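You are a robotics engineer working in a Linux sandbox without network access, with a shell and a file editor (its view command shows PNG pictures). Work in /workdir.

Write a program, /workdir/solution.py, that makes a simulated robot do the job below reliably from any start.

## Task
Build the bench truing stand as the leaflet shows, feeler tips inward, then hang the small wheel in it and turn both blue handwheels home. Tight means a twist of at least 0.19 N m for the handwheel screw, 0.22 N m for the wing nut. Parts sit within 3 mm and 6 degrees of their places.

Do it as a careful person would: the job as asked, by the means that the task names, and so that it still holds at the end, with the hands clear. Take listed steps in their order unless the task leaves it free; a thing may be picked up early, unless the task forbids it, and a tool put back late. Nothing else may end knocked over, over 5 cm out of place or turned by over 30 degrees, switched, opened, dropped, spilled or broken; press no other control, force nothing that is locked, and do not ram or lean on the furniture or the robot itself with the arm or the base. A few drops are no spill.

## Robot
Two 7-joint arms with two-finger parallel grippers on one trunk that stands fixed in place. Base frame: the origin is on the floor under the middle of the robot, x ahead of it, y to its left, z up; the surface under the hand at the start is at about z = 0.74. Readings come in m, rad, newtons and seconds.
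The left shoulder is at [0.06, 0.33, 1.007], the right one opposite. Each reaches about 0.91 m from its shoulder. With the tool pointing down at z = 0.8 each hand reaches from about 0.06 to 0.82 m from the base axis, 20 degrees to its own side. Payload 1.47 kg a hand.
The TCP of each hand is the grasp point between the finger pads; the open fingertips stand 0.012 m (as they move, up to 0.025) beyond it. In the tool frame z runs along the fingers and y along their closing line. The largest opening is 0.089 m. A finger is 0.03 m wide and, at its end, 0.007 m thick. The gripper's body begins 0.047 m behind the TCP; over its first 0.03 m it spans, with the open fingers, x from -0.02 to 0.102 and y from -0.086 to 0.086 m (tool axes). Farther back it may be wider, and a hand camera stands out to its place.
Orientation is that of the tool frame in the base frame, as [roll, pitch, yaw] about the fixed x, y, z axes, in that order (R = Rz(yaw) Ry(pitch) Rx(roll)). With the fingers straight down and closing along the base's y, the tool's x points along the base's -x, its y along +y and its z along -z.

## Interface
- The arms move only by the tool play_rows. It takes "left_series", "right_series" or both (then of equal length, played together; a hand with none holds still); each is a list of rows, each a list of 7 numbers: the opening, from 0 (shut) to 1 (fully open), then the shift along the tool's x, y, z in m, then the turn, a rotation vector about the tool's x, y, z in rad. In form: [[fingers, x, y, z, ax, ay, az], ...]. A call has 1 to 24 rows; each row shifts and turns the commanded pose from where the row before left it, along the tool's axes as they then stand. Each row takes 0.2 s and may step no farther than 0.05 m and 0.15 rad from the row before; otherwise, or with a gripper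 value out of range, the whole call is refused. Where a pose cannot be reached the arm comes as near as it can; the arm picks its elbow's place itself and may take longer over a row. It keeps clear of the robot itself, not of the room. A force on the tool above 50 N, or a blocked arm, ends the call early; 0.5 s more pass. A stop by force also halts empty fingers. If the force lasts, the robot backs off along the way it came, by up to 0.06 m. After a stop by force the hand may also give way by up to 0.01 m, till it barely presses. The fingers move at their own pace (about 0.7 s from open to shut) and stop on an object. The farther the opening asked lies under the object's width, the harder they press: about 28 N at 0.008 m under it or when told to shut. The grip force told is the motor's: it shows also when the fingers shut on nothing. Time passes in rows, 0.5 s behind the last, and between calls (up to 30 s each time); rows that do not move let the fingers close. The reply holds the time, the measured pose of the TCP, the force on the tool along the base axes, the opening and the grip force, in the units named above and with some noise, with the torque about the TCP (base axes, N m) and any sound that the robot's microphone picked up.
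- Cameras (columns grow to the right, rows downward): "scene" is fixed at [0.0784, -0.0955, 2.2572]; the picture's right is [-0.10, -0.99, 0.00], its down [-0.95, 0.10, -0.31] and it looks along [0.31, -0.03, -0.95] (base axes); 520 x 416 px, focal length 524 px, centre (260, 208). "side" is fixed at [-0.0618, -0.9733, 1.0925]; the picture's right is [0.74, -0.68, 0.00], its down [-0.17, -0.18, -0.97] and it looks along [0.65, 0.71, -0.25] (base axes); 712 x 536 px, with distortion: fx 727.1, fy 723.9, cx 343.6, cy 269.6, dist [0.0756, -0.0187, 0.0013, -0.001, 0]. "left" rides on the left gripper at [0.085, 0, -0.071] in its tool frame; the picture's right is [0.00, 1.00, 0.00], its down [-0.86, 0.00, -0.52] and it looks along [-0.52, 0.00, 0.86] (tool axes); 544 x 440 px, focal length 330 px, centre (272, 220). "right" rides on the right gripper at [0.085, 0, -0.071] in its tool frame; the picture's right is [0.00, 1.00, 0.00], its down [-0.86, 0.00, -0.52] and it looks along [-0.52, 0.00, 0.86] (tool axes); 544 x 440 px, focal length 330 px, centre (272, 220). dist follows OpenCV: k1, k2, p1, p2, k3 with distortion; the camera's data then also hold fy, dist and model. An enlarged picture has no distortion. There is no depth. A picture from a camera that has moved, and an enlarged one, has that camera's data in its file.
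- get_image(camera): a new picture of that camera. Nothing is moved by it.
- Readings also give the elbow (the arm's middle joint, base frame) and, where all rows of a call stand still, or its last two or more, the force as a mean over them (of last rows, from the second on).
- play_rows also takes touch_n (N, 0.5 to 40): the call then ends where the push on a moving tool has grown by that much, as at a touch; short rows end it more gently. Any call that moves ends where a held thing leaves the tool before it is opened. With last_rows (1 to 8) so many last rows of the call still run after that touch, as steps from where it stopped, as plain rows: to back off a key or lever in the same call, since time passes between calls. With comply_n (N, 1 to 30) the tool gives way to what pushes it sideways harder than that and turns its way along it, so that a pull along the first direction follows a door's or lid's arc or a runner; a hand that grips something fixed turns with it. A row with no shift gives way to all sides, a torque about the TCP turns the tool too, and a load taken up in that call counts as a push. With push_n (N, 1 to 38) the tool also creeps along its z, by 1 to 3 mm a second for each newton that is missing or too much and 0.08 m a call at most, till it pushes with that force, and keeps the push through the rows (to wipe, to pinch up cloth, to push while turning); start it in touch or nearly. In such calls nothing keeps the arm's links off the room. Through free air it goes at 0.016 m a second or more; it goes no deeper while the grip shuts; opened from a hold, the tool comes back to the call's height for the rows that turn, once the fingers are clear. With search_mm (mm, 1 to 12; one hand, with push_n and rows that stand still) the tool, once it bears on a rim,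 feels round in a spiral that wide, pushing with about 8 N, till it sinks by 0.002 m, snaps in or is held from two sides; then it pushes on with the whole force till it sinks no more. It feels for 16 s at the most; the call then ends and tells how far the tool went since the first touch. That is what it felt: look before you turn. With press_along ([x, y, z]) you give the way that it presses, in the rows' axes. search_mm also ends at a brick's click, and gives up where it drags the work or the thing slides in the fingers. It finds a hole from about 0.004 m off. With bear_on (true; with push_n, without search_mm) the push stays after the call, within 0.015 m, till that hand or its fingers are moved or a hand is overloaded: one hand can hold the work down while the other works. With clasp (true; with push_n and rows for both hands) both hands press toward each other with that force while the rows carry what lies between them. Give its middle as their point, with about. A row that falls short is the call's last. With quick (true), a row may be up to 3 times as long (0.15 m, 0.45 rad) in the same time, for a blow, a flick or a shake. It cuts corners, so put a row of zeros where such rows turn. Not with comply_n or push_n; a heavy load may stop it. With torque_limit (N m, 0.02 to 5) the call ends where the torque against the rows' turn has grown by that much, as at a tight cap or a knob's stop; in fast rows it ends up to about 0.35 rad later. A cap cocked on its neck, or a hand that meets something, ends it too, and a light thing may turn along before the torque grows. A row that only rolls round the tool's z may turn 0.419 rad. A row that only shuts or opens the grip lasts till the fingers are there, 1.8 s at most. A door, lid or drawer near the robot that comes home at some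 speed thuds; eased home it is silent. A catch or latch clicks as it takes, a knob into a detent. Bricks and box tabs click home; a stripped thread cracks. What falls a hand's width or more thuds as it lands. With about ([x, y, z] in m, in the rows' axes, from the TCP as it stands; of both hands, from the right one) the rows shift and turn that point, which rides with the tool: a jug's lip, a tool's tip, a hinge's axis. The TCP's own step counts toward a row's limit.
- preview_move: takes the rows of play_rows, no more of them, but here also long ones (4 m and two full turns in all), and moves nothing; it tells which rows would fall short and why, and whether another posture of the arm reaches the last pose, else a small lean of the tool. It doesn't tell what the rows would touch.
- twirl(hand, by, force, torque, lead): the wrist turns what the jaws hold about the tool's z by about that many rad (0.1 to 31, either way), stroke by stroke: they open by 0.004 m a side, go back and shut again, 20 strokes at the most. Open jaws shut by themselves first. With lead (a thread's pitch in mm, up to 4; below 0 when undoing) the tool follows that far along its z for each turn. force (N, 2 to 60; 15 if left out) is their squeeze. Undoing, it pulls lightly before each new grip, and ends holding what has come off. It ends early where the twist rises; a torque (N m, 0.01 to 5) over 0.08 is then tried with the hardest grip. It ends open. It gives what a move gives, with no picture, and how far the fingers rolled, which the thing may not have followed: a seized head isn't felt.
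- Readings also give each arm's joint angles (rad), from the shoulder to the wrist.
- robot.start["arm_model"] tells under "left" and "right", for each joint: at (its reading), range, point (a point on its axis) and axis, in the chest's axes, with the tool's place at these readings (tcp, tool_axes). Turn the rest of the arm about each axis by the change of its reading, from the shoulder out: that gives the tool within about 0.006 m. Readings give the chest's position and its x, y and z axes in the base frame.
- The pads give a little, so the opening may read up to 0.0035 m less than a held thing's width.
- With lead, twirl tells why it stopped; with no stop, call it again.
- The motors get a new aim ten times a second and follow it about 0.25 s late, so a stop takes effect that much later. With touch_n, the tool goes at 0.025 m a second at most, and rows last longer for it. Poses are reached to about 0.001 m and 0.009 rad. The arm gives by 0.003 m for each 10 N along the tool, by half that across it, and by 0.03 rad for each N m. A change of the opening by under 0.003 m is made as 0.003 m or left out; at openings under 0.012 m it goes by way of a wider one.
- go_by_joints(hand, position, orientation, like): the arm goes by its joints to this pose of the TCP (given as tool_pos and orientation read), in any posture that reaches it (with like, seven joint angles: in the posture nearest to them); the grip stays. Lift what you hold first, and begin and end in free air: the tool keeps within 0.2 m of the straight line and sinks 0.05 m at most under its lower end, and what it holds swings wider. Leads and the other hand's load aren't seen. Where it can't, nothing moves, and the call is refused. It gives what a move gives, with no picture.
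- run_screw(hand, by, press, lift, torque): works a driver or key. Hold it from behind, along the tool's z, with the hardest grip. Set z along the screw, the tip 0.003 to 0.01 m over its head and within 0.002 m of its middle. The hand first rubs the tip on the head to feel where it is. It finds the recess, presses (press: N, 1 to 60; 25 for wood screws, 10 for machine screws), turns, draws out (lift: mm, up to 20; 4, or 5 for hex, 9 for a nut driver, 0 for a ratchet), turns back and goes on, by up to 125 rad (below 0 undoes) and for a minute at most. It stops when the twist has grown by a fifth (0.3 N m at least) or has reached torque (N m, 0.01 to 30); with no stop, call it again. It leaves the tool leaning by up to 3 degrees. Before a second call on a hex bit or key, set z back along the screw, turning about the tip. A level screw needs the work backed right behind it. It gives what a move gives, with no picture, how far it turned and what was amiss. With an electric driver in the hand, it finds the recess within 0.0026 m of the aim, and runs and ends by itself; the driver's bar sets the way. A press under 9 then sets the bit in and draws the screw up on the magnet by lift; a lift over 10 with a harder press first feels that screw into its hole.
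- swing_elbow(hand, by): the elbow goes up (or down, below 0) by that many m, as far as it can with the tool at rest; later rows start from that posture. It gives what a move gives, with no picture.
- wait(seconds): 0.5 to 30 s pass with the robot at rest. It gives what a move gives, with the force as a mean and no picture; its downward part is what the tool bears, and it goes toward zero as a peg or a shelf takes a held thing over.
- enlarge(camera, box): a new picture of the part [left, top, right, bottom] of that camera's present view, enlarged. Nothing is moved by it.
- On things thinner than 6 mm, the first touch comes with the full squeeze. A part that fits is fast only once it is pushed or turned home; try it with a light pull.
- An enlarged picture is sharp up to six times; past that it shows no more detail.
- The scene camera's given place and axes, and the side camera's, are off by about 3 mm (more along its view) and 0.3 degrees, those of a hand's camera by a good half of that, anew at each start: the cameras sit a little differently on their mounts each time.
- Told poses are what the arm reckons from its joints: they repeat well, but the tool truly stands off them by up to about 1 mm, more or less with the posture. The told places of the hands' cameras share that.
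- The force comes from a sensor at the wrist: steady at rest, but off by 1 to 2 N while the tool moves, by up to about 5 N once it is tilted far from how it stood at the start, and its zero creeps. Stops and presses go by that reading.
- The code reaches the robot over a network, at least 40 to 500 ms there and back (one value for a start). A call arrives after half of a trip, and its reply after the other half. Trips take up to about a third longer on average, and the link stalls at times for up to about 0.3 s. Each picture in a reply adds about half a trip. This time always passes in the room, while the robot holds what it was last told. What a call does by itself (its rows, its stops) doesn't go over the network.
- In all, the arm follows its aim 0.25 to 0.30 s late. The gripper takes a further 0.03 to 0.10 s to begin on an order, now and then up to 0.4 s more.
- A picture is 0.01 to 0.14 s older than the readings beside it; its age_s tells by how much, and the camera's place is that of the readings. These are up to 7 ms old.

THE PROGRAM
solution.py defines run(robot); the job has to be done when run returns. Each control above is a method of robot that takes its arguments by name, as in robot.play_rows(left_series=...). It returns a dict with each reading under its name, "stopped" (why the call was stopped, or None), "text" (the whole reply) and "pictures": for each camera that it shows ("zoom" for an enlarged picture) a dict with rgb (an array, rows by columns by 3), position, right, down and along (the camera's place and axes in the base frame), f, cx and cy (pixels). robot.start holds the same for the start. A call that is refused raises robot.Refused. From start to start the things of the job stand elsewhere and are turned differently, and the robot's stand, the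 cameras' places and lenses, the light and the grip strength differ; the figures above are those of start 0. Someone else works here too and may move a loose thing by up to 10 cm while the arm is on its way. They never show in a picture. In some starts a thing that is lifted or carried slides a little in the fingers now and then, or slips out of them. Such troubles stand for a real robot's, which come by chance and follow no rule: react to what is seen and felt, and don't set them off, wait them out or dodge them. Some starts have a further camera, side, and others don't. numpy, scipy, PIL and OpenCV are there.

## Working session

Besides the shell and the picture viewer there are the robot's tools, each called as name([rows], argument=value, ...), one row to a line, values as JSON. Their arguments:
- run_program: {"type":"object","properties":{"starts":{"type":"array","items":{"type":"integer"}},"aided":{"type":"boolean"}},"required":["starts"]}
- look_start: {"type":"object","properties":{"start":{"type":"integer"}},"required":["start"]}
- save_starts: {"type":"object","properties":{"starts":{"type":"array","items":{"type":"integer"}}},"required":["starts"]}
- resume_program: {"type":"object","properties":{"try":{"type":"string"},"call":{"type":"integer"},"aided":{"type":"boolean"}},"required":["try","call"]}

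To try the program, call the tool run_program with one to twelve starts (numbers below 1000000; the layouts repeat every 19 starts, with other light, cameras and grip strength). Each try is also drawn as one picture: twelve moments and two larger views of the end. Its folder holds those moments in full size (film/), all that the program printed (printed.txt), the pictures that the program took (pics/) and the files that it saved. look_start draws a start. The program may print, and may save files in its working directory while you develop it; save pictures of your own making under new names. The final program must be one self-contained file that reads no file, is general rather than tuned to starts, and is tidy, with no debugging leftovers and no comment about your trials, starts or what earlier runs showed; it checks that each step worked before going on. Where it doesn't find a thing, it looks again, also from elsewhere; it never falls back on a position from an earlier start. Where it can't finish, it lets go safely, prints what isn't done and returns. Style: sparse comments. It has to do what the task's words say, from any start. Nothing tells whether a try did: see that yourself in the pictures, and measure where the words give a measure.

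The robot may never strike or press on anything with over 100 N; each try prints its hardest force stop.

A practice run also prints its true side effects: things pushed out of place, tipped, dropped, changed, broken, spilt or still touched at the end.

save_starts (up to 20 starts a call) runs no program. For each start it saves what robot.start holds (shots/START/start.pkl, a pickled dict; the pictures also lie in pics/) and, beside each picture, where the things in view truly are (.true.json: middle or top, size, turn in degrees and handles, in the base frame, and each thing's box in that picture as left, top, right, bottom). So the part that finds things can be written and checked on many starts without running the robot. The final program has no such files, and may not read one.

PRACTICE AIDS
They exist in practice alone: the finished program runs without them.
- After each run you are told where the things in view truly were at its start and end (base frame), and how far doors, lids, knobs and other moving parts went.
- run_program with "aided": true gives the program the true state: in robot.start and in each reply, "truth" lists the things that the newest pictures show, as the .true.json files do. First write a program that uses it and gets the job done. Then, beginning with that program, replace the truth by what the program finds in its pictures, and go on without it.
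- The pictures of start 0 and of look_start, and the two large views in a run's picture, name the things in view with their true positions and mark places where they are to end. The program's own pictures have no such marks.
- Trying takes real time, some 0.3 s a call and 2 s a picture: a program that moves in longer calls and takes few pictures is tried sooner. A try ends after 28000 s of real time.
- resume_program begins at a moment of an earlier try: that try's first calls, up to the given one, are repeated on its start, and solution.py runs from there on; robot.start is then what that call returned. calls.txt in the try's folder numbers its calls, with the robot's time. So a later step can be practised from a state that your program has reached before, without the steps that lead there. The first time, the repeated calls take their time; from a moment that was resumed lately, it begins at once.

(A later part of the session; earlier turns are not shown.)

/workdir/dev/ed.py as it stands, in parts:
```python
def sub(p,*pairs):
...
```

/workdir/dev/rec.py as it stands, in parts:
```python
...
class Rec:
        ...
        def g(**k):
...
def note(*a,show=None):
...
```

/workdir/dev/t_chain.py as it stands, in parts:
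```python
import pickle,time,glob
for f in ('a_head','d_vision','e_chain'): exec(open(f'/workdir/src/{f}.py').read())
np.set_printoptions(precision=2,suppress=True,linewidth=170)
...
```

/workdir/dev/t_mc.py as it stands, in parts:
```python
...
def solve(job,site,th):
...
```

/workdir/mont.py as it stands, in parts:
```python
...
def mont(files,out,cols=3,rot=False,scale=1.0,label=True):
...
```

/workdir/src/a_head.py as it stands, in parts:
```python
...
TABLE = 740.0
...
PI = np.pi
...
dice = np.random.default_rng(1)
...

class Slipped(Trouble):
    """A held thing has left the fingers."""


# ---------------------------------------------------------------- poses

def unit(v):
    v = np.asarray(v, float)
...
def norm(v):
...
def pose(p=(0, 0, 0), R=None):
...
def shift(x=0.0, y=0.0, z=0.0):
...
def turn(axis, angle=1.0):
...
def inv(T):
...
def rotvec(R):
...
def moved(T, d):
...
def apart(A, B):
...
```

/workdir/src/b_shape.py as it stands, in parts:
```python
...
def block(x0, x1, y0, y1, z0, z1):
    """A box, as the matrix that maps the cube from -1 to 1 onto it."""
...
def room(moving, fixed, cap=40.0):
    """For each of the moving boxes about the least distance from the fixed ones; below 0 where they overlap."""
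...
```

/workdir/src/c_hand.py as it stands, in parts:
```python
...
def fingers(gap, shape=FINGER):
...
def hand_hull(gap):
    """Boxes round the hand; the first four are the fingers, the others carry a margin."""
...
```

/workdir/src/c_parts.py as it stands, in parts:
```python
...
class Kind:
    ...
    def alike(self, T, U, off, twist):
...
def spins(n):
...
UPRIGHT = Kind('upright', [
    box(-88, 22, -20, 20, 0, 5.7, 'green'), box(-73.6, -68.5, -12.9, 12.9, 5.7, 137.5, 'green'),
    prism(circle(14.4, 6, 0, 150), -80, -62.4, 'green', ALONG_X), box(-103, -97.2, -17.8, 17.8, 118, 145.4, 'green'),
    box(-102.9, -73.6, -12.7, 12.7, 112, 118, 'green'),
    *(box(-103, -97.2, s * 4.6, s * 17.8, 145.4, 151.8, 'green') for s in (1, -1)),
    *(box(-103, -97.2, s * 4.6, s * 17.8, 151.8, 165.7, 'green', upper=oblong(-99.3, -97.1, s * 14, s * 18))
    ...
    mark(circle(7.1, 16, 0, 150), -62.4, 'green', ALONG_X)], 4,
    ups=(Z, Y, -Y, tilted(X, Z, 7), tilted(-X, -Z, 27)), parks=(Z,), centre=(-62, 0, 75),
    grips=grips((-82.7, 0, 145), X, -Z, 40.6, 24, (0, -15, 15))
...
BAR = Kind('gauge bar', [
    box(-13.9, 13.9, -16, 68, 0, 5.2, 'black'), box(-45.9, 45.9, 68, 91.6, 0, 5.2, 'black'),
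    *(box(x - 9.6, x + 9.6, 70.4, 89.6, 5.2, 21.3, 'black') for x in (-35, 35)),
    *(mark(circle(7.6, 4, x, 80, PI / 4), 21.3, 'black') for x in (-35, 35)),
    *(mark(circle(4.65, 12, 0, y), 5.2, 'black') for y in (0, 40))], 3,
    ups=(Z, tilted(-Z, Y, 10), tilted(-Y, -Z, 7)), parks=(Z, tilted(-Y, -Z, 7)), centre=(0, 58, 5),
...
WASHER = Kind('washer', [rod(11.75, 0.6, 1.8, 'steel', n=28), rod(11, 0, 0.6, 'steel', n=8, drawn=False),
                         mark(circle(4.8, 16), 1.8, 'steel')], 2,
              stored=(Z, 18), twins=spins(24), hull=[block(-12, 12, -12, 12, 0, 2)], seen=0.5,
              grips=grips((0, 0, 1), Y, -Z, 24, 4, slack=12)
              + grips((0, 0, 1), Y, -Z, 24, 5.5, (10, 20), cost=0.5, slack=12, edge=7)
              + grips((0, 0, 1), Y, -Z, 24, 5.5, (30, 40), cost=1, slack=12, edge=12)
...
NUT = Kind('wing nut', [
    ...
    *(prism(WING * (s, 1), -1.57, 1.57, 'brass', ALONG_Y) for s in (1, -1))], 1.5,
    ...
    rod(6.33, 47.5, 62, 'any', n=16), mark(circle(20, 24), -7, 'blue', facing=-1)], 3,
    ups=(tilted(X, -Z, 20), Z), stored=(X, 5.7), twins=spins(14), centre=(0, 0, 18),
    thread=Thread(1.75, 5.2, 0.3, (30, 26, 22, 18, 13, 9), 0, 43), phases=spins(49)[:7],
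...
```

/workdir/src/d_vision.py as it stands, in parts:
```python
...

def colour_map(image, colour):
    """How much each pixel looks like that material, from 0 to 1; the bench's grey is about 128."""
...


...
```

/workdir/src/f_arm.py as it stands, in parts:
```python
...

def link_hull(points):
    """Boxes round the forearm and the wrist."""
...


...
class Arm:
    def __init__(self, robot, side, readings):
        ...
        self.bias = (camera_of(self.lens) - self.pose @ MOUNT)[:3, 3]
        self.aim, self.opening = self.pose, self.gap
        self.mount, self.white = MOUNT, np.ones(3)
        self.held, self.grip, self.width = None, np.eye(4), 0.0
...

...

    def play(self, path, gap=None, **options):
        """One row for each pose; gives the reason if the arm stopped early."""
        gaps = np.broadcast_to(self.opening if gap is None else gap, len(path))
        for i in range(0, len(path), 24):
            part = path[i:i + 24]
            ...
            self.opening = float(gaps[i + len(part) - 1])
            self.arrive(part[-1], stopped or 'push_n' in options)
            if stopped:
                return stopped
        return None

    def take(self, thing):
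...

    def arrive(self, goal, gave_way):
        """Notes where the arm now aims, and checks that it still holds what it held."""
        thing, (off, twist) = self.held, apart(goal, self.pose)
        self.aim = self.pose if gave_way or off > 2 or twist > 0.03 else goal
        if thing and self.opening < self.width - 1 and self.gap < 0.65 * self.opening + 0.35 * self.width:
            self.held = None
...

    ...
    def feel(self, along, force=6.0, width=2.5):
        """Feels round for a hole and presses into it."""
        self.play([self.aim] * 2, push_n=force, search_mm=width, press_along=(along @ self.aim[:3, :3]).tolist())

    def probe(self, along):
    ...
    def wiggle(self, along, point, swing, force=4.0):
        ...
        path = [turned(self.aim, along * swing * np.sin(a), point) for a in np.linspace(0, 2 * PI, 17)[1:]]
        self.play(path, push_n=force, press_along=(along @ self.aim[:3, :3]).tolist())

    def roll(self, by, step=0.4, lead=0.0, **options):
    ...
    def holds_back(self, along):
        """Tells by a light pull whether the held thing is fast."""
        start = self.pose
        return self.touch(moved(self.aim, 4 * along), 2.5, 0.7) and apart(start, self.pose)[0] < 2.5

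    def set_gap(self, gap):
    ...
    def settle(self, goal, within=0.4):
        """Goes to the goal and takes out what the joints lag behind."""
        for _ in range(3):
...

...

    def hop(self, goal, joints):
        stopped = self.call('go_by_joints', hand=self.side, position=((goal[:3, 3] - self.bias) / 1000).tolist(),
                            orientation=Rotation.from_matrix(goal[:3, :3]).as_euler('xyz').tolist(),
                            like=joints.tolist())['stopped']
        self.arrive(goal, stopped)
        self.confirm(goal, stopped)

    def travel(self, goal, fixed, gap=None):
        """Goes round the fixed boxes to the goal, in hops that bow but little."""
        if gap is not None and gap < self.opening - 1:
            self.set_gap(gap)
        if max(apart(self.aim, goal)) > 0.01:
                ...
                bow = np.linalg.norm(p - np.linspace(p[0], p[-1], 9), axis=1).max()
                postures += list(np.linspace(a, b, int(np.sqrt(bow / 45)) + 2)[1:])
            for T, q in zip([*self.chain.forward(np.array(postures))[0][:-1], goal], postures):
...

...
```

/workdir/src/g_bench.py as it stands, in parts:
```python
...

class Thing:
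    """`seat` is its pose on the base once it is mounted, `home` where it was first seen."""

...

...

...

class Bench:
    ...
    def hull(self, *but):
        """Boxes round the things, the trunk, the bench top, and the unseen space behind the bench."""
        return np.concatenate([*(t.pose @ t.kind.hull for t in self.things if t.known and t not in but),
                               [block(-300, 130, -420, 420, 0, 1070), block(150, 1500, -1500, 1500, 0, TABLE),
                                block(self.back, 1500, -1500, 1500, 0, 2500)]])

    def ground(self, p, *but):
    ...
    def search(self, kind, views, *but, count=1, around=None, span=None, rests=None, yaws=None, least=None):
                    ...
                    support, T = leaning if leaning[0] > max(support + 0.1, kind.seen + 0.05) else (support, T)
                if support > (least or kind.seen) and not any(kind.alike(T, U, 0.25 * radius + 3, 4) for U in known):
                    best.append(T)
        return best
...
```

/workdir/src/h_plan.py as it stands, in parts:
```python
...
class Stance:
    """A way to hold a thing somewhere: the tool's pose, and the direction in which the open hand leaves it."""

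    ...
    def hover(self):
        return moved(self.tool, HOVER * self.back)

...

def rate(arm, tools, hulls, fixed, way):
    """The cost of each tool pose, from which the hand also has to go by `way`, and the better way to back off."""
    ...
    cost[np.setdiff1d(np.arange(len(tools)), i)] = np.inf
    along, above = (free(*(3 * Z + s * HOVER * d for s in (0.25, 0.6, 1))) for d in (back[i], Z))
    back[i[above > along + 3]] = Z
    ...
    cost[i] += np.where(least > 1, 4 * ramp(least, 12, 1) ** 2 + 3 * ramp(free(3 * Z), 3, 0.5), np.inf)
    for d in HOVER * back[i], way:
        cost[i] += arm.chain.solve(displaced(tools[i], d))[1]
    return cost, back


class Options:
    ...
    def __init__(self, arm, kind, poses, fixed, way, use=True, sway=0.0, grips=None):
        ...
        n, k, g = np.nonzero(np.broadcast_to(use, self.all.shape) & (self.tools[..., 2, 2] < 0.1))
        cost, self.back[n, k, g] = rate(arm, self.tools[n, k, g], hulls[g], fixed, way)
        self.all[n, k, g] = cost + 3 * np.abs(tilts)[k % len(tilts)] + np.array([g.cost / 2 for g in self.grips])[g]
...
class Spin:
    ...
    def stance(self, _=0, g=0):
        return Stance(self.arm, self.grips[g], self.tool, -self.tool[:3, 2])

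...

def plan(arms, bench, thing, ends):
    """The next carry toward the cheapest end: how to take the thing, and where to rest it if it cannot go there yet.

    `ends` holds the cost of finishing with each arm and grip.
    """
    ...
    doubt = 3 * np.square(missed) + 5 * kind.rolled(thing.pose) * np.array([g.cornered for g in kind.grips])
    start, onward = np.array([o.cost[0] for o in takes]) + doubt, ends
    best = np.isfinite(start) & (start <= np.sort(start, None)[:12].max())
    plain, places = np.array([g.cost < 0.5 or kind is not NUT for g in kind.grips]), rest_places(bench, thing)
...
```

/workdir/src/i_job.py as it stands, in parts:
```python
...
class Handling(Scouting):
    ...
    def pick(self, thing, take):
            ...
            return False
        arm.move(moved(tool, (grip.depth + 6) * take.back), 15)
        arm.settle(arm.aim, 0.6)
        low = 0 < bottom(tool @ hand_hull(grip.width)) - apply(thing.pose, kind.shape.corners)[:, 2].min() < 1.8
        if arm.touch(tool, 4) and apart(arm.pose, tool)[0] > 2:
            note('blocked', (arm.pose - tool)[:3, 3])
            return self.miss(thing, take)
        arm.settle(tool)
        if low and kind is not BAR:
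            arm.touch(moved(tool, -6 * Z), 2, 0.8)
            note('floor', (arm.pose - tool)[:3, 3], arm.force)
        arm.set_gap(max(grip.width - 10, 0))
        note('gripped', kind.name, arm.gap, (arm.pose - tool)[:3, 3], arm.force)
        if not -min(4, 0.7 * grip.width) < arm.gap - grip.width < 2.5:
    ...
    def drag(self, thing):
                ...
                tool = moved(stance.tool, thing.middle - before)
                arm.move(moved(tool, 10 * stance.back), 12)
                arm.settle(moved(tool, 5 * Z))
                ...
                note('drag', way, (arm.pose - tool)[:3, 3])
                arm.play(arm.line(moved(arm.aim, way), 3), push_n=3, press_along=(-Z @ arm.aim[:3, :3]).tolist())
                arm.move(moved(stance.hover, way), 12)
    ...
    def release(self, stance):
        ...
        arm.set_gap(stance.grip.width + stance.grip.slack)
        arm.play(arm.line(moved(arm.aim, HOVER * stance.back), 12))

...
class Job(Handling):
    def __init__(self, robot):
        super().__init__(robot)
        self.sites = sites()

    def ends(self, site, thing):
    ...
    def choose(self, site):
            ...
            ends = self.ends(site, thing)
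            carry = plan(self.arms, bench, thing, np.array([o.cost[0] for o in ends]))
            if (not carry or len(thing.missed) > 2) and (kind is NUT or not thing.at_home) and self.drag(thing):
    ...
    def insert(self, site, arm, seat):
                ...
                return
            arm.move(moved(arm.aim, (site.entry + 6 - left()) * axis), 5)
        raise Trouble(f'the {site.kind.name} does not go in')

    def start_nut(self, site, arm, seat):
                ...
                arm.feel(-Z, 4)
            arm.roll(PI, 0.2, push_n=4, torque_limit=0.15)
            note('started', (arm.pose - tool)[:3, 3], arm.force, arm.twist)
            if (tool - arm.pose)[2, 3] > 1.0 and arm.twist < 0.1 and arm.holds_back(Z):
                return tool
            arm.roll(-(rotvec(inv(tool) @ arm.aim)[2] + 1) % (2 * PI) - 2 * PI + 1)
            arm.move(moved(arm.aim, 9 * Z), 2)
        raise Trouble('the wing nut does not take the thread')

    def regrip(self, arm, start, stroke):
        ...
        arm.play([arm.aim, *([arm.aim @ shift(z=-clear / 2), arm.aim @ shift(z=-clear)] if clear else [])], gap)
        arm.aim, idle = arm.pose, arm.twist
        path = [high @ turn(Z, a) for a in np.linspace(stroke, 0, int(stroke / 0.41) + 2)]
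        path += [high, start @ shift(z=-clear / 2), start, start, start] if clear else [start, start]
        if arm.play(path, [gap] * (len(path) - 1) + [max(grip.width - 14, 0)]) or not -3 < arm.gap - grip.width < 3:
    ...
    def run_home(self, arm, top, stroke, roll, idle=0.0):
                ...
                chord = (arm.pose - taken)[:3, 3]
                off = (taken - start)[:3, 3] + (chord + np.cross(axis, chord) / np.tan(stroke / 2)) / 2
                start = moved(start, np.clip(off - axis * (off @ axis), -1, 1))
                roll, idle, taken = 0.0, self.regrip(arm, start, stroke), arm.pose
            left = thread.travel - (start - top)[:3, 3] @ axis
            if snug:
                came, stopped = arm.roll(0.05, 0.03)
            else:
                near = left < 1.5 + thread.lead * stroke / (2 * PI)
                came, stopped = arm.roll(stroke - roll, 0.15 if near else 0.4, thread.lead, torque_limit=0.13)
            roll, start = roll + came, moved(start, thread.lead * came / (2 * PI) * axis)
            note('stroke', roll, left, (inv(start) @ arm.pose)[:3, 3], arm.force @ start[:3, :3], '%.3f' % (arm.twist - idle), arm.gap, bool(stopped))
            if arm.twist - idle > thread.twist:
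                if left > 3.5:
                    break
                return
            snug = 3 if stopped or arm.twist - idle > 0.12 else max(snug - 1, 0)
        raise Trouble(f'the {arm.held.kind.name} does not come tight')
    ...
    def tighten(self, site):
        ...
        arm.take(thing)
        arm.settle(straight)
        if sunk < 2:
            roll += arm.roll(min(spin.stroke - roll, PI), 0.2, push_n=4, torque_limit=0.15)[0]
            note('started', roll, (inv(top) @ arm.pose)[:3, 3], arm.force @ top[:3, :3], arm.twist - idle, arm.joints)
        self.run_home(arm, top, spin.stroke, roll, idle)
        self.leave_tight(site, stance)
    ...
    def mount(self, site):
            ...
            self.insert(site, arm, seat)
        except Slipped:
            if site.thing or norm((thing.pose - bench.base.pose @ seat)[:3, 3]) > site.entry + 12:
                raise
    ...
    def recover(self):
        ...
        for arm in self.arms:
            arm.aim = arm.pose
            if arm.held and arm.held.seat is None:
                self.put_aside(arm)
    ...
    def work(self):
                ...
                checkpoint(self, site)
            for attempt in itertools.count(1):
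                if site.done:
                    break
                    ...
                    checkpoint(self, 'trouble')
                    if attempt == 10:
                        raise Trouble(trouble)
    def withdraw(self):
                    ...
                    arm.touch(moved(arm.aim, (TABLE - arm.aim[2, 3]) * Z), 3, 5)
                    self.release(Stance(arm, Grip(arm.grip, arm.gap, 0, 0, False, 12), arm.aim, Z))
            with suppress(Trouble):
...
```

```bash
cd /workdir/dev; ls ../runs/037_start46/state_*; python3 t_dbg.py "037_start46/state_12*" 2>&1 | cut -c1-220; cat > t_tmp.py <<'E'
from lib import *
for k in UPRIGHT,BAR,WASHER,NUT,FEELER,SCREW,WHEEL:
    print(k.name,[next(d for d in range(0,120,3) if room(g.pose@shift(z=-d)@hand_hull(0),k.hull).min()>9) for g in k.grips][:40])
E
python3 t_tmp.py
```

```text
../runs/037_start46/state_0_14.pkl
../runs/037_start46/state_10_582.pkl
../runs/037_start46/state_11_612.pkl
../runs/037_start46/state_12_644.pkl
../runs/037_start46/state_13_729.pkl
../runs/037_start46/state_1_42.pkl
../runs/037_start46/state_2_71.pkl
../runs/037_start46/state_3_97.pkl
../runs/037_start46/state_4_128.pkl
../runs/037_start46/state_5_155.pkl
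../runs/037_start46/state_6_181.pkl
../runs/037_start46/state_7_304.pkl
../runs/037_start46/state_8_460.pkl
../runs/037_start46/state_9_556.pkl
../runs/037_start46/state_trouble_380.pkl
../runs/037_start46/state_trouble_644.pkl
../runs/037_start46/state_trouble_729.pkl
../runs/037_start46/state_trouble_749.pkl
../runs/037_start46/state_trouble_767.pkl
../runs/037_start46/state_trouble_785.pkl
../runs/037_start46/state_trouble_803.pkl
../runs/037_start46/state_trouble_821.pkl
../runs/037_start46/state_trouble_839.pkl
../runs/037_start46/state_trouble_857.pkl
../runs/037_start46/state_trouble_875.pkl
../runs/037_start46/state_trouble_893.pkl
037_start46/state_12* handwheel [288. 321. 773.] [ 0.35 -0.94 -0.  ] back 751.7975164969108 takes [[15], []] ends [[0, 1, 2, 3, 4, 5, 6, 7, 8, 9, 10], [8, 10]]
[[-3.05 -2.02 -3.05 -0.05 -3.05 -1.66 -3.05]
 [ 3.05  2.06  3.05  3.16  3.05  3.11  3.05]]
   0 [ 0.35 -0.94 -0.  ] [0.41 0.15 0.9 ] ['4.0 hand -27 table link -28 table q7 -2.2']
   1 [ 0.35 -0.94 -0.  ] [-0.41 -0.15 -0.9 ] ['4.0 hand -76 table link -28 table q7 1.0']
   2 [ 0.31 -0.85 -0.42] [-0.15  0.4  -0.91] ['4.0 hand -30 table link 3 trunk q7 0.3']
   3 [ 0.31 -0.85 -0.42] [ 0.15 -0.4   0.91] ['4.0 hand 9 crad link 3 trunk q7 -2.8']
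   4 [ 0.28 -0.77 -0.57] [-0.2   0.54 -0.82] ['3.0 hand -8 table link 7 trunk q7 0.2']
   5 [ 0.28 -0.77 -0.57] [ 0.2  -0.54  0.82] ['3.0 hand 8 crad link 7 trunk q7 -2.9']
   6 [ 0.22 -0.6  -0.77] [-0.26  0.72 -0.64] ['0.8 hand 9 crad link -20 trunk q7 0.5']
   7 [ 0.22 -0.6  -0.77] [ 0.26 -0.72  0.64] ['0.8 hand 9 crad link -20 trunk q7 -2.7']
   8 [ 0.12 -0.32 -0.94] [-0.32  0.88 -0.34] ['inf hand 11 crad link 99 base q7 1.0']
   9 [ 0.12 -0.32 -0.94] [ 0.32 -0.88  0.34] ['inf hand 11 crad link 99 base q7 -2.1']
   10 [-0.  0. -1.] [-0.35  0.94  0.  ] ['inf hand 13 crad link 99 base q7 1.8']
   11 [-0.  0. -1.] [ 0.35 -0.94 -0.  ] ['inf hand 13 crad link 99 base q7 -1.3']
   12 [-0.3   0.81 -0.5 ] [ 0.17 -0.47 -0.87] ['1.0 hand -22 table link -11 whee q7 -0.3']
   13 [-0.3   0.81 -0.5 ] [-0.17  0.47  0.87] ['1.0 hand -4 crad link -11 whee q7 2.9']
   14 [-0.24  0.66 -0.71] [ 0.24 -0.66 -0.71] ['0.0 hand -7 base link 35 whee q7 -0.3']
   15 [-0.24  0.66 -0.71] [-0.24  0.66  0.71] ['0.0 hand 9 crad link 35 whee q7 2.8']
037_start46/state_12* handwheel [ 275. -220.  773.] [0.37 0.93 0.  ] back 751.7975164969108 takes [[15], []] ends [[0, 1, 2, 3, 4, 5, 6, 7, 8, 9, 10], [8, 10]]
[[-3.05 -2.02 -3.05 -0.05 -3.05 -1.66 -3.05]
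 [ 3.05  2.06  3.05  3.16  3.05  3.11  3.05]]
   0 [0.37 0.93 0.  ] [-0.4   0.16 -0.9 ] ['inf hand -66 table link 99 base q7 -1.1']
   1 [0.37 0.93 0.  ] [ 0.4  -0.16  0.9 ] ['inf hand -27 table link 99 base q7 2.1']
   2 [ 0.33  0.84 -0.42] [-0.15 -0.39 -0.91] ['inf hand -30 table link 99 base q7 -0.4']
   3 [ 0.33  0.84 -0.42] [0.15 0.39 0.91] ['inf hand 9 crad link 99 base q7 2.7']
   4 [ 0.3   0.76 -0.57] [-0.21 -0.53 -0.82] ['inf hand -8 table link 99 base q7 -0.5']
   5 [ 0.3   0.76 -0.57] [0.21 0.53 0.82] ['inf hand 8 crad link 99 base q7 2.7']
   6 [ 0.24  0.6  -0.77] [-0.28 -0.71 -0.64] ['inf hand 9 crad link 99 base q7 1.0']
   7 [ 0.24  0.6  -0.77] [0.28 0.71 0.64] ['inf hand 9 crad link 99 base q7 -2.1']
   8 [ 0.13  0.32 -0.94] [-0.34 -0.87 -0.34] ['0.1 hand 11 crad link -45 trunk q7 -0.6']
   9 [ 0.13  0.32 -0.94] [0.34 0.87 0.34] ['0.1 hand 11 crad link -45 trunk q7 2.6']
   10 [ 0.  0. -1.] [-0.37 -0.93 -0.  ] ['0.0 hand 13 crad link -15 trunk q7 -0.7']
   11 [ 0.  0. -1.] [0.37 0.93 0.  ] ['0.0 hand 13 crad link -15 trunk q7 2.4']
   12 [-0.32 -0.81 -0.5 ] [ 0.18  0.47 -0.87] ['1.8 hand -22 table link -30 whee q7 0.5']
   13 [-0.32 -0.81 -0.5 ] [-0.18 -0.47  0.87] ['1.8 hand -4 crad link -30 whee q7 -2.6']
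   14 [-0.26 -0.66 -0.71] [ 0.26  0.66 -0.71] ['0.5 hand -7 base link 12 trunk q7 0.9']
   15 [-0.26 -0.66 -0.71] [-0.26 -0.66  0.71] ['0.5 hand 9 crad link 12 trunk q7 -2.2']
upright [57, 57, 60, 60, 60, 60, 54, 54, 54, 54, 54, 54, 54, 54, 54, 54, 54, 54, 48, 48, 48, 48, 45, 45, 45, 45, 42, 42, 42, 42, 39, 39, 39, 39, 30, 30, 24, 24, 36, 36]
gauge bar [15, 15, 15, 15, 18, 18, 21, 21, 21, 21, 21, 21, 21, 21, 18, 18, 21, 21, 21, 21, 21, 21, 21, 21, 18, 18, 21, 21, 21, 21, 24, 24, 30, 30]
washer [15, 15, 18, 18, 18, 18, 18, 18, 21, 21, 12, 15]
wing nut [21, 21, 27, 27, 27, 27, 27, 27, 27, 27, 27, 27, 27, 27, 27, 27, 27, 27, 27, 27, 24, 24, 27, 27, 21, 21, 30, 30, 18, 18, 24, 24, 27, 24, 24, 27, 27, 24, 24, 27]
feeler [39, 39, 39, 39, 39, 39, 39, 42, 39, 45, 21, 21, 24, 24, 21, 21, 24, 24, 21, 21, 24, 24, 36, 36, 42, 42]
handwheel [27, 27, 45, 45, 48, 48, 51, 51, 54, 54, 54, 54, 75, 75, 54, 54]
wheel [36, 36, 42, 42, 42, 42, 54, 54, 54, 54]
```

```bash
cd /workdir; ls runs/037_start46/film | head -20; ls runs/037_start46/pics | head -6
```

```text
00_0s.png
01_80s.png
02_122s.png
03_199s.png
04_279s.png
05_434s.png
06_599s.png
07_882s.png
08_1029s.png
09_1268s.png
10_1486s.png
11_1796s.png
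000_left.json
000_left.png
000_right.json
000_right.png
000_scene.json
000_scene.png
```

View /workdir/runs/037_start46/film/11_1796s.png

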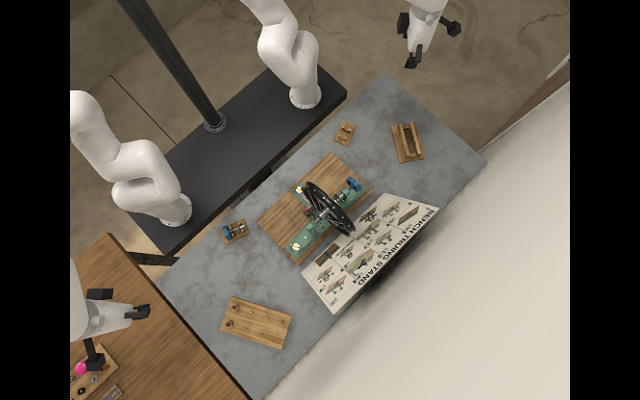

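View /workdir/runs/037_start46/pics/000_scene.png

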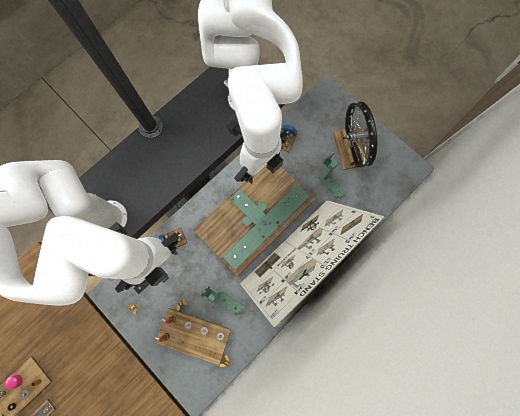

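```bash
cd /workdir/dev; cat > t_tmp.py <<'E'
from lib import *
for run,pts in (('037_start46',[(150,128),(105,215),(128,215),(245,150),(110,255),(285,95)]),):
    j=json.load(open(f'/workdir/runs/{run}/pics/000_scene.json')); print(j)
    R=np.column_stack([j['right'],j['down'],j['along']]); p=1000*np.array(j['position'])
    for u,v in pts:
        r=R@((u-j['cx'])/j['f'],(v-j['cy'])/j['f'],1); print((u,v),(p+r*(740-p[2])/r[2]).round())
ims=[]
for f in sorted(glob.glob('/workdir/runs/037_*/pics/000_scene.json'))[:8]:
    j=json.load(open(f)); im=cv2.imread(f[:-4]+'png'); R=np.column_stack([j['right'],j['down'],j['along']]); p=1000*np.array(j['position'])
    g=np.dstack([*np.meshgrid(np.arange(400,-300,-4.),np.arange(600,-600,-4.),indexing='ij'),np.full((175,300),740.)]); q=(g-p)@R
    uv=(np.array([j['cx'],j['cy']])+j['f']*q[...,:2]/q[...,2:]).astype(np.float32); o=cv2.remap(im,uv[...,0],uv[...,1],1)
    for x in (0,100,200): o[(400-x)//4,::4]=(0,0,255)
    for y in (-330,0,330): o[::4,(600-y)//4]=(0,0,255)
    ims.append(o)
mont(ims,'/tmp/m.png',cols=4,scale=1.1)
E
python3 t_tmp.py
```

```text
{'position': [0.5866, -0.1127, 1.9269], 'right': [0.7029, 0.7112, 0.0], 'down': [0.6941, -0.686, -0.218], 'along': [-0.1551, 0.1533, -0.9759], 'f': 343.1, 'cx': 260.0, 'cy': 208.0, 'age_s': 0.05}
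(150, 128) [-109.   -3.  740.]
(105, 215) [  32. -333.  740.]
(128, 215) [  89. -275.  740.]
(245, 150) [203. 188. 740.]
(110, 255) [ 153. -410.  740.]
(285, 95) [150. 453. 740.]
```

View /tmp/m.png

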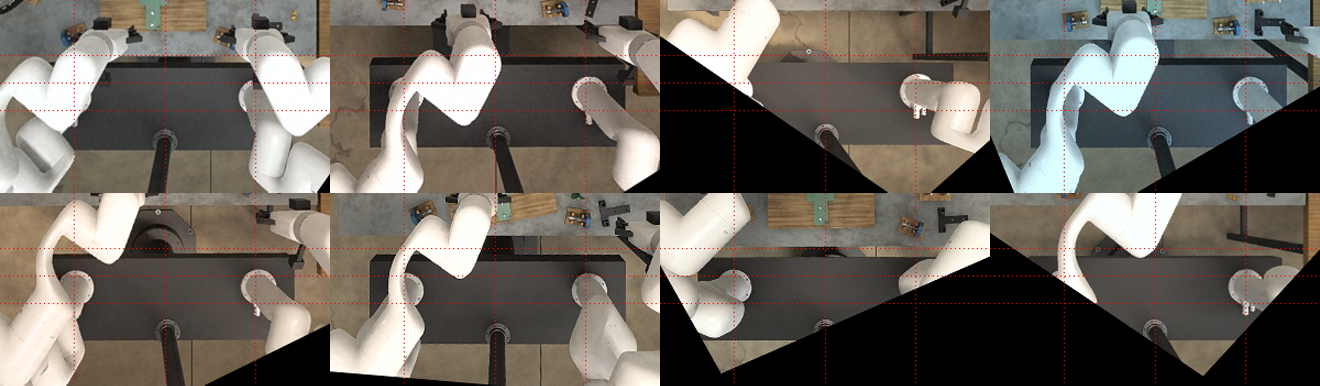

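```bash
cd /workdir; cp -r src dev/src_bak_037; cat dev/ed.py; cat > /tmp/e.py <<'E'
import sys; sys.path.insert(0,'/workdir/dev')
from ed import sub
sub('f_arm',
("""        self.aim, self.opening = self.pose, self.gap
""","""        self.aim, self.opening, self.tare = self.pose, self.gap, self.force
"""),
('''    def play(self, path, gap=None, **options):
        """One row for each pose; gives the reason if the arm stopped early."""
        gaps = np.broadcast_to(self.opening if gap is None else gap, len(path))
''','''    def play(self, path, gap=None, push=None, **options):
        """One row for each pose, if need be under a steady push; gives the reason if the arm stopped early."""
        gaps = np.broadcast_to(self.opening if gap is None else gap, len(path))
        if push is not None:
            along = unit(push)
            options.update(push_n=norm(push) + max(-float(self.tare @ along), 0), press_along=(along @ self.aim[:3, :3]).tolist())
'''),
("""            self.arrive(part[-1], stopped or 'push_n' in options)
            if stopped:
                return stopped
        return None
""","""            self.arrive(part[-1], stopped)
            if stopped:
                return stopped
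        if push is not None:
            self.aim = moved(self.abreast(self.aim, along), GIVE * push)
        return None
"""),
('''    def arrive(self, goal, gave_way):
        """Notes where the arm now aims, and checks that it still holds what it held."""
        thing, (off, twist) = self.held, apart(goal, self.pose)
        self.aim = self.pose if gave_way or off > 2 or twist > 0.03 else goal
''','''    def abreast(self, T, along):
        """The pose T, shifted along that direction to where the tool is."""
        return moved(T, along * (along @ (self.pose - T)[:3, 3]))

    def arrive(self, goal, stopped):
        """Notes where the motors now aim, and checks that the hand still holds what it held."""
        thing = self.held
        if stopped:
            goal = self.pose if 'measured' in stopped else self.abreast(goal, unit((goal - self.aim)[:3, 3]))
        self.aim = goal
'''),
("""        self.play([self.aim] * 2, push_n=force, search_mm=width, press_along=(along @ self.aim[:3, :3]).tolist())
""","""        if not self.play([self.aim] * 2, push=force * along, search_mm=width):
            self.aim = moved(self.pose, GIVE * (self.tare - self.force))
            self.move(self.pose)
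"""),
("""        self.play(path, push_n=force, press_along=(along @ self.aim[:3, :3]).tolist())
""","""        self.play(path, push=force * along)
"""),
("""        start = self.pose
        return self.touch(moved(self.aim, 4 * along), 2.5, 0.7) and apart(start, self.pose)[0] < 2.5
""","""        start = self.abreast(self.aim, along)
        self.touch(moved(start, 5 * along), 3, 0.7)
        return along @ (self.pose - start)[:3, 3] < 2.5
"""),
('''        """Goes to the goal and takes out what the joints lag behind."""''','''        """Goes to a goal in free air and takes out what the joints lag behind."""'''),
('''    def hop(self, goal, joints):
        stopped = self.call('go_by_joints', hand=self.side, position=((goal[:3, 3] - self.bias) / 1000).tolist(),
                            orientation=Rotation.from_matrix(goal[:3, :3]).as_euler('xyz').tolist(),
                            like=joints.tolist())['stopped']
        self.arrive(goal, stopped)
        self.confirm(goal, stopped)
''','''    def hop(self, goal, joints, splits=2):
        try:
            stopped = self.call('go_by_joints', hand=self.side, position=((goal[:3, 3] - self.bias) / 1000).tolist(),
                                orientation=Rotation.from_matrix(goal[:3, :3]).as_euler('xyz').tolist(),
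                                like=joints.tolist())['stopped']
        except Trouble:
            if not splits:
                raise
            half = (self.joints + joints) / 2
            self.hop(self.chain.forward(half[None])[0][0], half, splits - 1)
            return self.hop(goal, joints, splits - 1)
        self.arrive(goal, stopped)
        self.confirm(goal, stopped)
        self.tare = self.force

    def back_off(self, fixed):
        """Draws the empty hand straight away from whatever is still beside or between its fingers."""
        def free(T):
            return min(self.clearance(T[None], gap, fixed)[0] for gap in (0, self.opening))

        for far, way in itertools.product((20, 40, 60), (-self.aim[:3, 2], Z)) if free(self.aim) < 5 else ():
            goal = moved(self.aim, far * way)
            room_left = self.clearance(glide(self.aim, goal, np.linspace(0, 1, 7)), self.opening, fixed)
            if free(goal) > 8 and room_left.min() > min(room_left[0], 3) - 1 and np.isfinite(self.chain.solve(goal[None])[1][0]):
                note('back off', far, way, free(self.aim))
                return self.move(goal, 12)
'''),
("""        if gap is not None and gap < self.opening - 1:
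""","""        if not self.held and apart(self.aim, goal)[0] > 30:
            self.back_off(fixed)
        if gap is not None and gap < self.opening - 1:
"""),
("int(np.sqrt(bow / 45)) + 2)[1:])","int(max(np.sqrt(bow / 45), np.abs(b - a).max() / 2.4)) + 2)[1:])"),
("""def link_hull(points):""","""GIVE = 0.45  # mm for each newton on the tool


def link_hull(points):"""))
sub('a_head',('''class Slipped(Trouble):
    """A held thing has left the fingers."""
''','''class Slipped(Trouble):
    """A held thing has left the fingers."""


class Stuck(Trouble):
    """A held thing does not come off the stand again."""
'''))
sub('g_bench',
('''        """Boxes round the things, the trunk, the bench top, and the unseen space behind the bench."""
        return np.concatenate([*(t.pose @ t.kind.hull for t in self.things if t.known and t not in but),
                               [block(-300, 130, -420, 420, 0, 1070), block(150, 1500, -1500, 1500, 0, TABLE),
                                block(self.back, 1500, -1500, 1500, 0, 2500)]])
''','''        """Boxes round the things, the trunk, the bench top, and the unseen space behind the bench."""
        return np.concatenate([*(t.pose @ t.kind.hull for t in self.things if t.known and t not in but), TRUNK,
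                               [block(0, 1500, -1500, 1500, 0, TABLE), block(self.back, 1500, -1500, 1500, 0, 2500)]])
'''),
("class Thing:","TRUNK = [block(-300, 50, -400, 400, 0, 1070), *(block(5, 115, y - 55, y + 55, 0, 1070) for y in (-330, 330))]\n\n\nclass Thing:"),
("""                if support > (least or kind.seen) and not any(kind.alike(T, U, 0.25 * radius + 3, 4) for U in known):
""","""                coloured = kind.shape.colour not in VIVID or coverage(kind.shape, T, views, free) > 0.3
                if support > (least or kind.seen) and coloured and not any(kind.alike(T, U, 0.25 * radius + 3, 4) for U in known):
"""))
sub('d_vision',("def colour_map(image, colour):","VIVID = 'red', 'blue', 'brass'\n\n\ndef colour_map(image, colour):"))
sub('h_plan',
("and the direction in which the open hand leaves it.","and the shift by which the open hand leaves it."),
("        return moved(self.tool, HOVER * self.back)","        return moved(self.tool, self.back)"),
("def rate(arm, tools, hulls, fixed, way):","def rate(arm, tools, hulls, fixed, way, hover):"),
("3 * Z + s * HOVER * d","3 * Z + s * hover * d"),
("    for d in HOVER * back[i], way:","    for d in hover * back[i], way:"),
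("    return cost, back\n","    return cost, hover * back\n"),
("hulls[g], fixed, way)","hulls[g], fixed, way, kind.lift)"),
("self.tool, -self.tool[:3, 2])","self.tool, -HOVER * self.tool[:3, 2])"),
("def plan(arms, bench, thing, ends):","def plan(arms, bench, thing, ends, whim):"),
("    `ends` holds the cost of finishing with each arm and grip.","    `ends` holds the cost of finishing with each arm and grip; `whim` lets a new try differ from one that failed."),
("    start, onward = np.array([o.cost[0] for o in takes]) + doubt, ends\n","    start, onward = np.array([o.cost[0] for o in takes]) + doubt + dice.uniform(0, whim, ends.shape), ends\n"))
sub('c_parts',("parks=(Z,), centre=(-62, 0, 75),","parks=(Z,), centre=(-62, 0, 75), lift=63.0,"),
("twins=spins(14), centre=(0, 0, 18),","twins=spins(14), centre=(0, 0, 18), lift=57.0,"))
sub('i_job',
("(grip.depth + 6) * take.back), 15)","(grip.depth + 6) * unit(take.back)), 15)"),
("""        if arm.touch(tool, 4) and apart(arm.pose, tool)[0] > 2:
            note('blocked', (arm.pose - tool)[:3, 3])
            return self.miss(thing, take)
        arm.settle(tool)
        if low and kind is not BAR:
            arm.touch(moved(tool, -6 * Z), 2, 0.8)
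            note('floor', (arm.pose - tool)[:3, 3], arm.force)
        arm.set_gap(max(grip.width - 10, 0))
""","""        if not arm.touch(tool, 4):
            arm.settle(tool)
        elif apart(arm.pose, tool)[0] > 2:
            note('blocked', (arm.pose - tool)[:3, 3])
            return self.miss(thing, take)
        grounded = low and kind is not BAR and arm.touch(moved(tool, -6 * Z), 2, 0.8)
        arm.play([moved(arm.aim, 0.6 * grounded * Z)], max(grip.width - 10, 0))
"""),
("arm.move(moved(tool, 10 * stance.back), 12)","arm.move(moved(tool, 10 * unit(stance.back)), 12)"),
("push_n=3, press_along=(-Z @ arm.aim[:3, :3]).tolist())","push=-4 * Z)"),
("arm.play(arm.line(moved(arm.aim, HOVER * stance.back), 12))","arm.play(arm.line(moved(arm.aim, stance.back), 12))"),
("        self.sites = sites()\n","        self.sites, self.failures = sites(), 0\n"),
("np.array([o.cost[0] for o in ends]))","np.array([o.cost[0] for o in ends]), 3 * max(self.failures - 1, 0))"),
("""            arm.move(moved(arm.aim, (site.entry + 6 - left()) * axis), 5)
""","""            if arm.touch(moved(arm.aim, (site.entry + 6 - left()) * axis), 12, 4):
                raise Stuck(f'the {site.kind.name} is jammed')
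"""),
("""            arm.roll(PI, 0.2, push_n=4, torque_limit=0.15)
""","""            came = arm.roll(PI, 0.2, push=-4 * Z, torque_limit=0.15)[0]
"""),
("""            if (tool - arm.pose)[2, 3] > 1.0 and arm.twist < 0.1 and arm.holds_back(Z):
                return tool
            arm.roll(-(rotvec(inv(tool) @ arm.aim)[2] + 1) % (2 * PI) - 2 * PI + 1)
            arm.move(moved(arm.aim, 9 * Z), 2)
""","""            if (tool - arm.pose)[2, 3] > 1.0 and came > PI - 0.1 and arm.holds_back(Z):
                return tool
            arm.roll(-came)
            if arm.holds_back(Z):
                raise Stuck('the wing nut is on its thread')
            arm.move(moved(arm.aim, 6 * Z), 2)
"""),
("""        arm.aim, idle = arm.pose, arm.twist
        path = [high @ turn(Z, a) for a in np.linspace(stroke, 0, int(stroke / 0.41) + 2)]
""","""        idle, path = arm.twist, arm.line(high @ turn(Z, stroke))
        path += [high @ turn(Z, a) for a in np.linspace(stroke, 0, int(stroke / 0.41) + 2)[1:]]
"""),
("""                off = (taken - start)[:3, 3] + (chord + np.cross(axis, chord) / np.tan(stroke / 2)) / 2
                start = moved(start, np.clip(off - axis * (off @ axis), -1, 1))
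""","""                pivot = (taken - top)[:3, 3] + (chord + np.cross(axis, chord) / np.tan(stroke / 2)) / 2
                off = np.clip(pivot @ top[:3, :2], -2.5, 2.5) - (start - top)[:3, 3] @ top[:3, :2]
                start = start @ shift(*np.clip(off, -1, 1))
"""),
("""            if snug:
                came, stopped = arm.roll(0.05, 0.03)
            else:
                near = left < 1.5 + thread.lead * stroke / (2 * PI)
                came, stopped = arm.roll(stroke - roll, 0.15 if near else 0.4, thread.lead, torque_limit=0.13)
            roll, start = roll + came, moved(start, thread.lead * came / (2 * PI) * axis)
""","""            near, begun = left < 1.5 + thread.lead * stroke / (2 * PI), left < thread.travel - 2
            if snug:
                came, stopped = arm.roll(0.05, 0.03)
            elif begun:
                came, stopped = arm.roll(stroke - roll, 0.15 if near else 0.4, thread.lead, torque_limit=0.13)
            else:
                came, stopped = arm.roll(stroke - roll, 0.22, push=4 * axis, torque_limit=0.13)
            roll += came
            start = moved(start, thread.lead * came / (2 * PI) * axis) if begun else arm.abreast(start, axis)
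"""),
("""            if arm.twist - idle > thread.twist:
                if left > 3.5:
                    break
                return
""","""            if arm.twist - idle > thread.twist and left < 3.5:
                return
            if arm.twist - idle > thread.twist or left < -4:
                break
"""),
("""        arm.touch(tool, 4)
        arm.settle(tool)
        idle = arm.twist
""","""        if not arm.touch(tool, 4):
            arm.settle(tool)
        idle = arm.twist
"""),
("""        arm.settle(straight)
        if sunk < 2:
            roll += arm.roll(min(spin.stroke - roll, PI), 0.2, push_n=4, torque_limit=0.15)[0]
            note('started', roll, (inv(top) @ arm.pose)[:3, 3], arm.force @ top[:3, :3], arm.twist - idle, arm.joints)
""","""        arm.move(straight, 5)
"""),
("""        except Slipped:
""","""        except Stuck:
            note('stuck', arm.force)
        except Slipped:
"""),
("""            arm.aim = arm.pose
            if arm.held and""","""            if apart(arm.aim, arm.pose)[0] > 3:
                arm.move(arm.pose, 10)
            if arm.held and"""),
("""            for attempt in itertools.count(1):
""","""            for self.failures in itertools.count():
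"""),
("if attempt == 10:","if self.failures == 9:"),
("arm.aim, Z))","arm.aim, HOVER * Z))"))
E
python3 /tmp/e.py; grep -n "push_n" src/*.py
```

```text
def sub(p,*pairs):
    p='/workdir/src/'+p if '/' not in p else p
    s=open(p).read()
    for a,b in pairs:
        assert s.count(a)==1,(p,a,s.count(a))
        s=s.replace(a,b)
    open(p,'w').write(s)
src/f_arm.py:83:            self.arrive(part[-1], stopped or 'push_n' in options)
src/f_arm.py:125:        self.play([self.aim] * 2, push_n=force, search_mm=width, press_along=(along @ self.aim[:3, :3]).tolist())
src/f_arm.py:140:        self.play(path, push_n=force, press_along=(along @ self.aim[:3, :3]).tolist())
src/i_job.py:222:                arm.play(arm.line(moved(arm.aim, way), 3), push_n=3, press_along=(-Z @ arm.aim[:3, :3]).tolist())
src/i_job.py:432:            arm.roll(PI, 0.2, push_n=4, torque_limit=0.15)
src/i_job.py:544:            roll += arm.roll(min(spin.stroke - roll, PI), 0.2, push_n=4, torque_limit=0.15)[0]Traceback (most recent call last):
  File "/tmp/e.py", line 3, in <module>
    sub('f_arm',
    ~~~^^^^^^^^^
    ("""        self.aim, self.opening = self.pose, self.gap
    ^^^^^^^^^^^^^^^^^^^^^^^^^^^^^^^^^^^^^^^^^^^^^^^^^^^^^^^^
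    ...<94 lines>...
    
    
    def link_hull(points):"""))
    ^^^^^^^^^^^^^^^^^^^^^^^^^^^
  File "/workdir/dev/ed.py", line 3, in sub
    s=open(p).read()
      ~~~~^^^
FileNotFoundError: [Errno 2] No such file or directory: '/workdir/src/f_arm'
```

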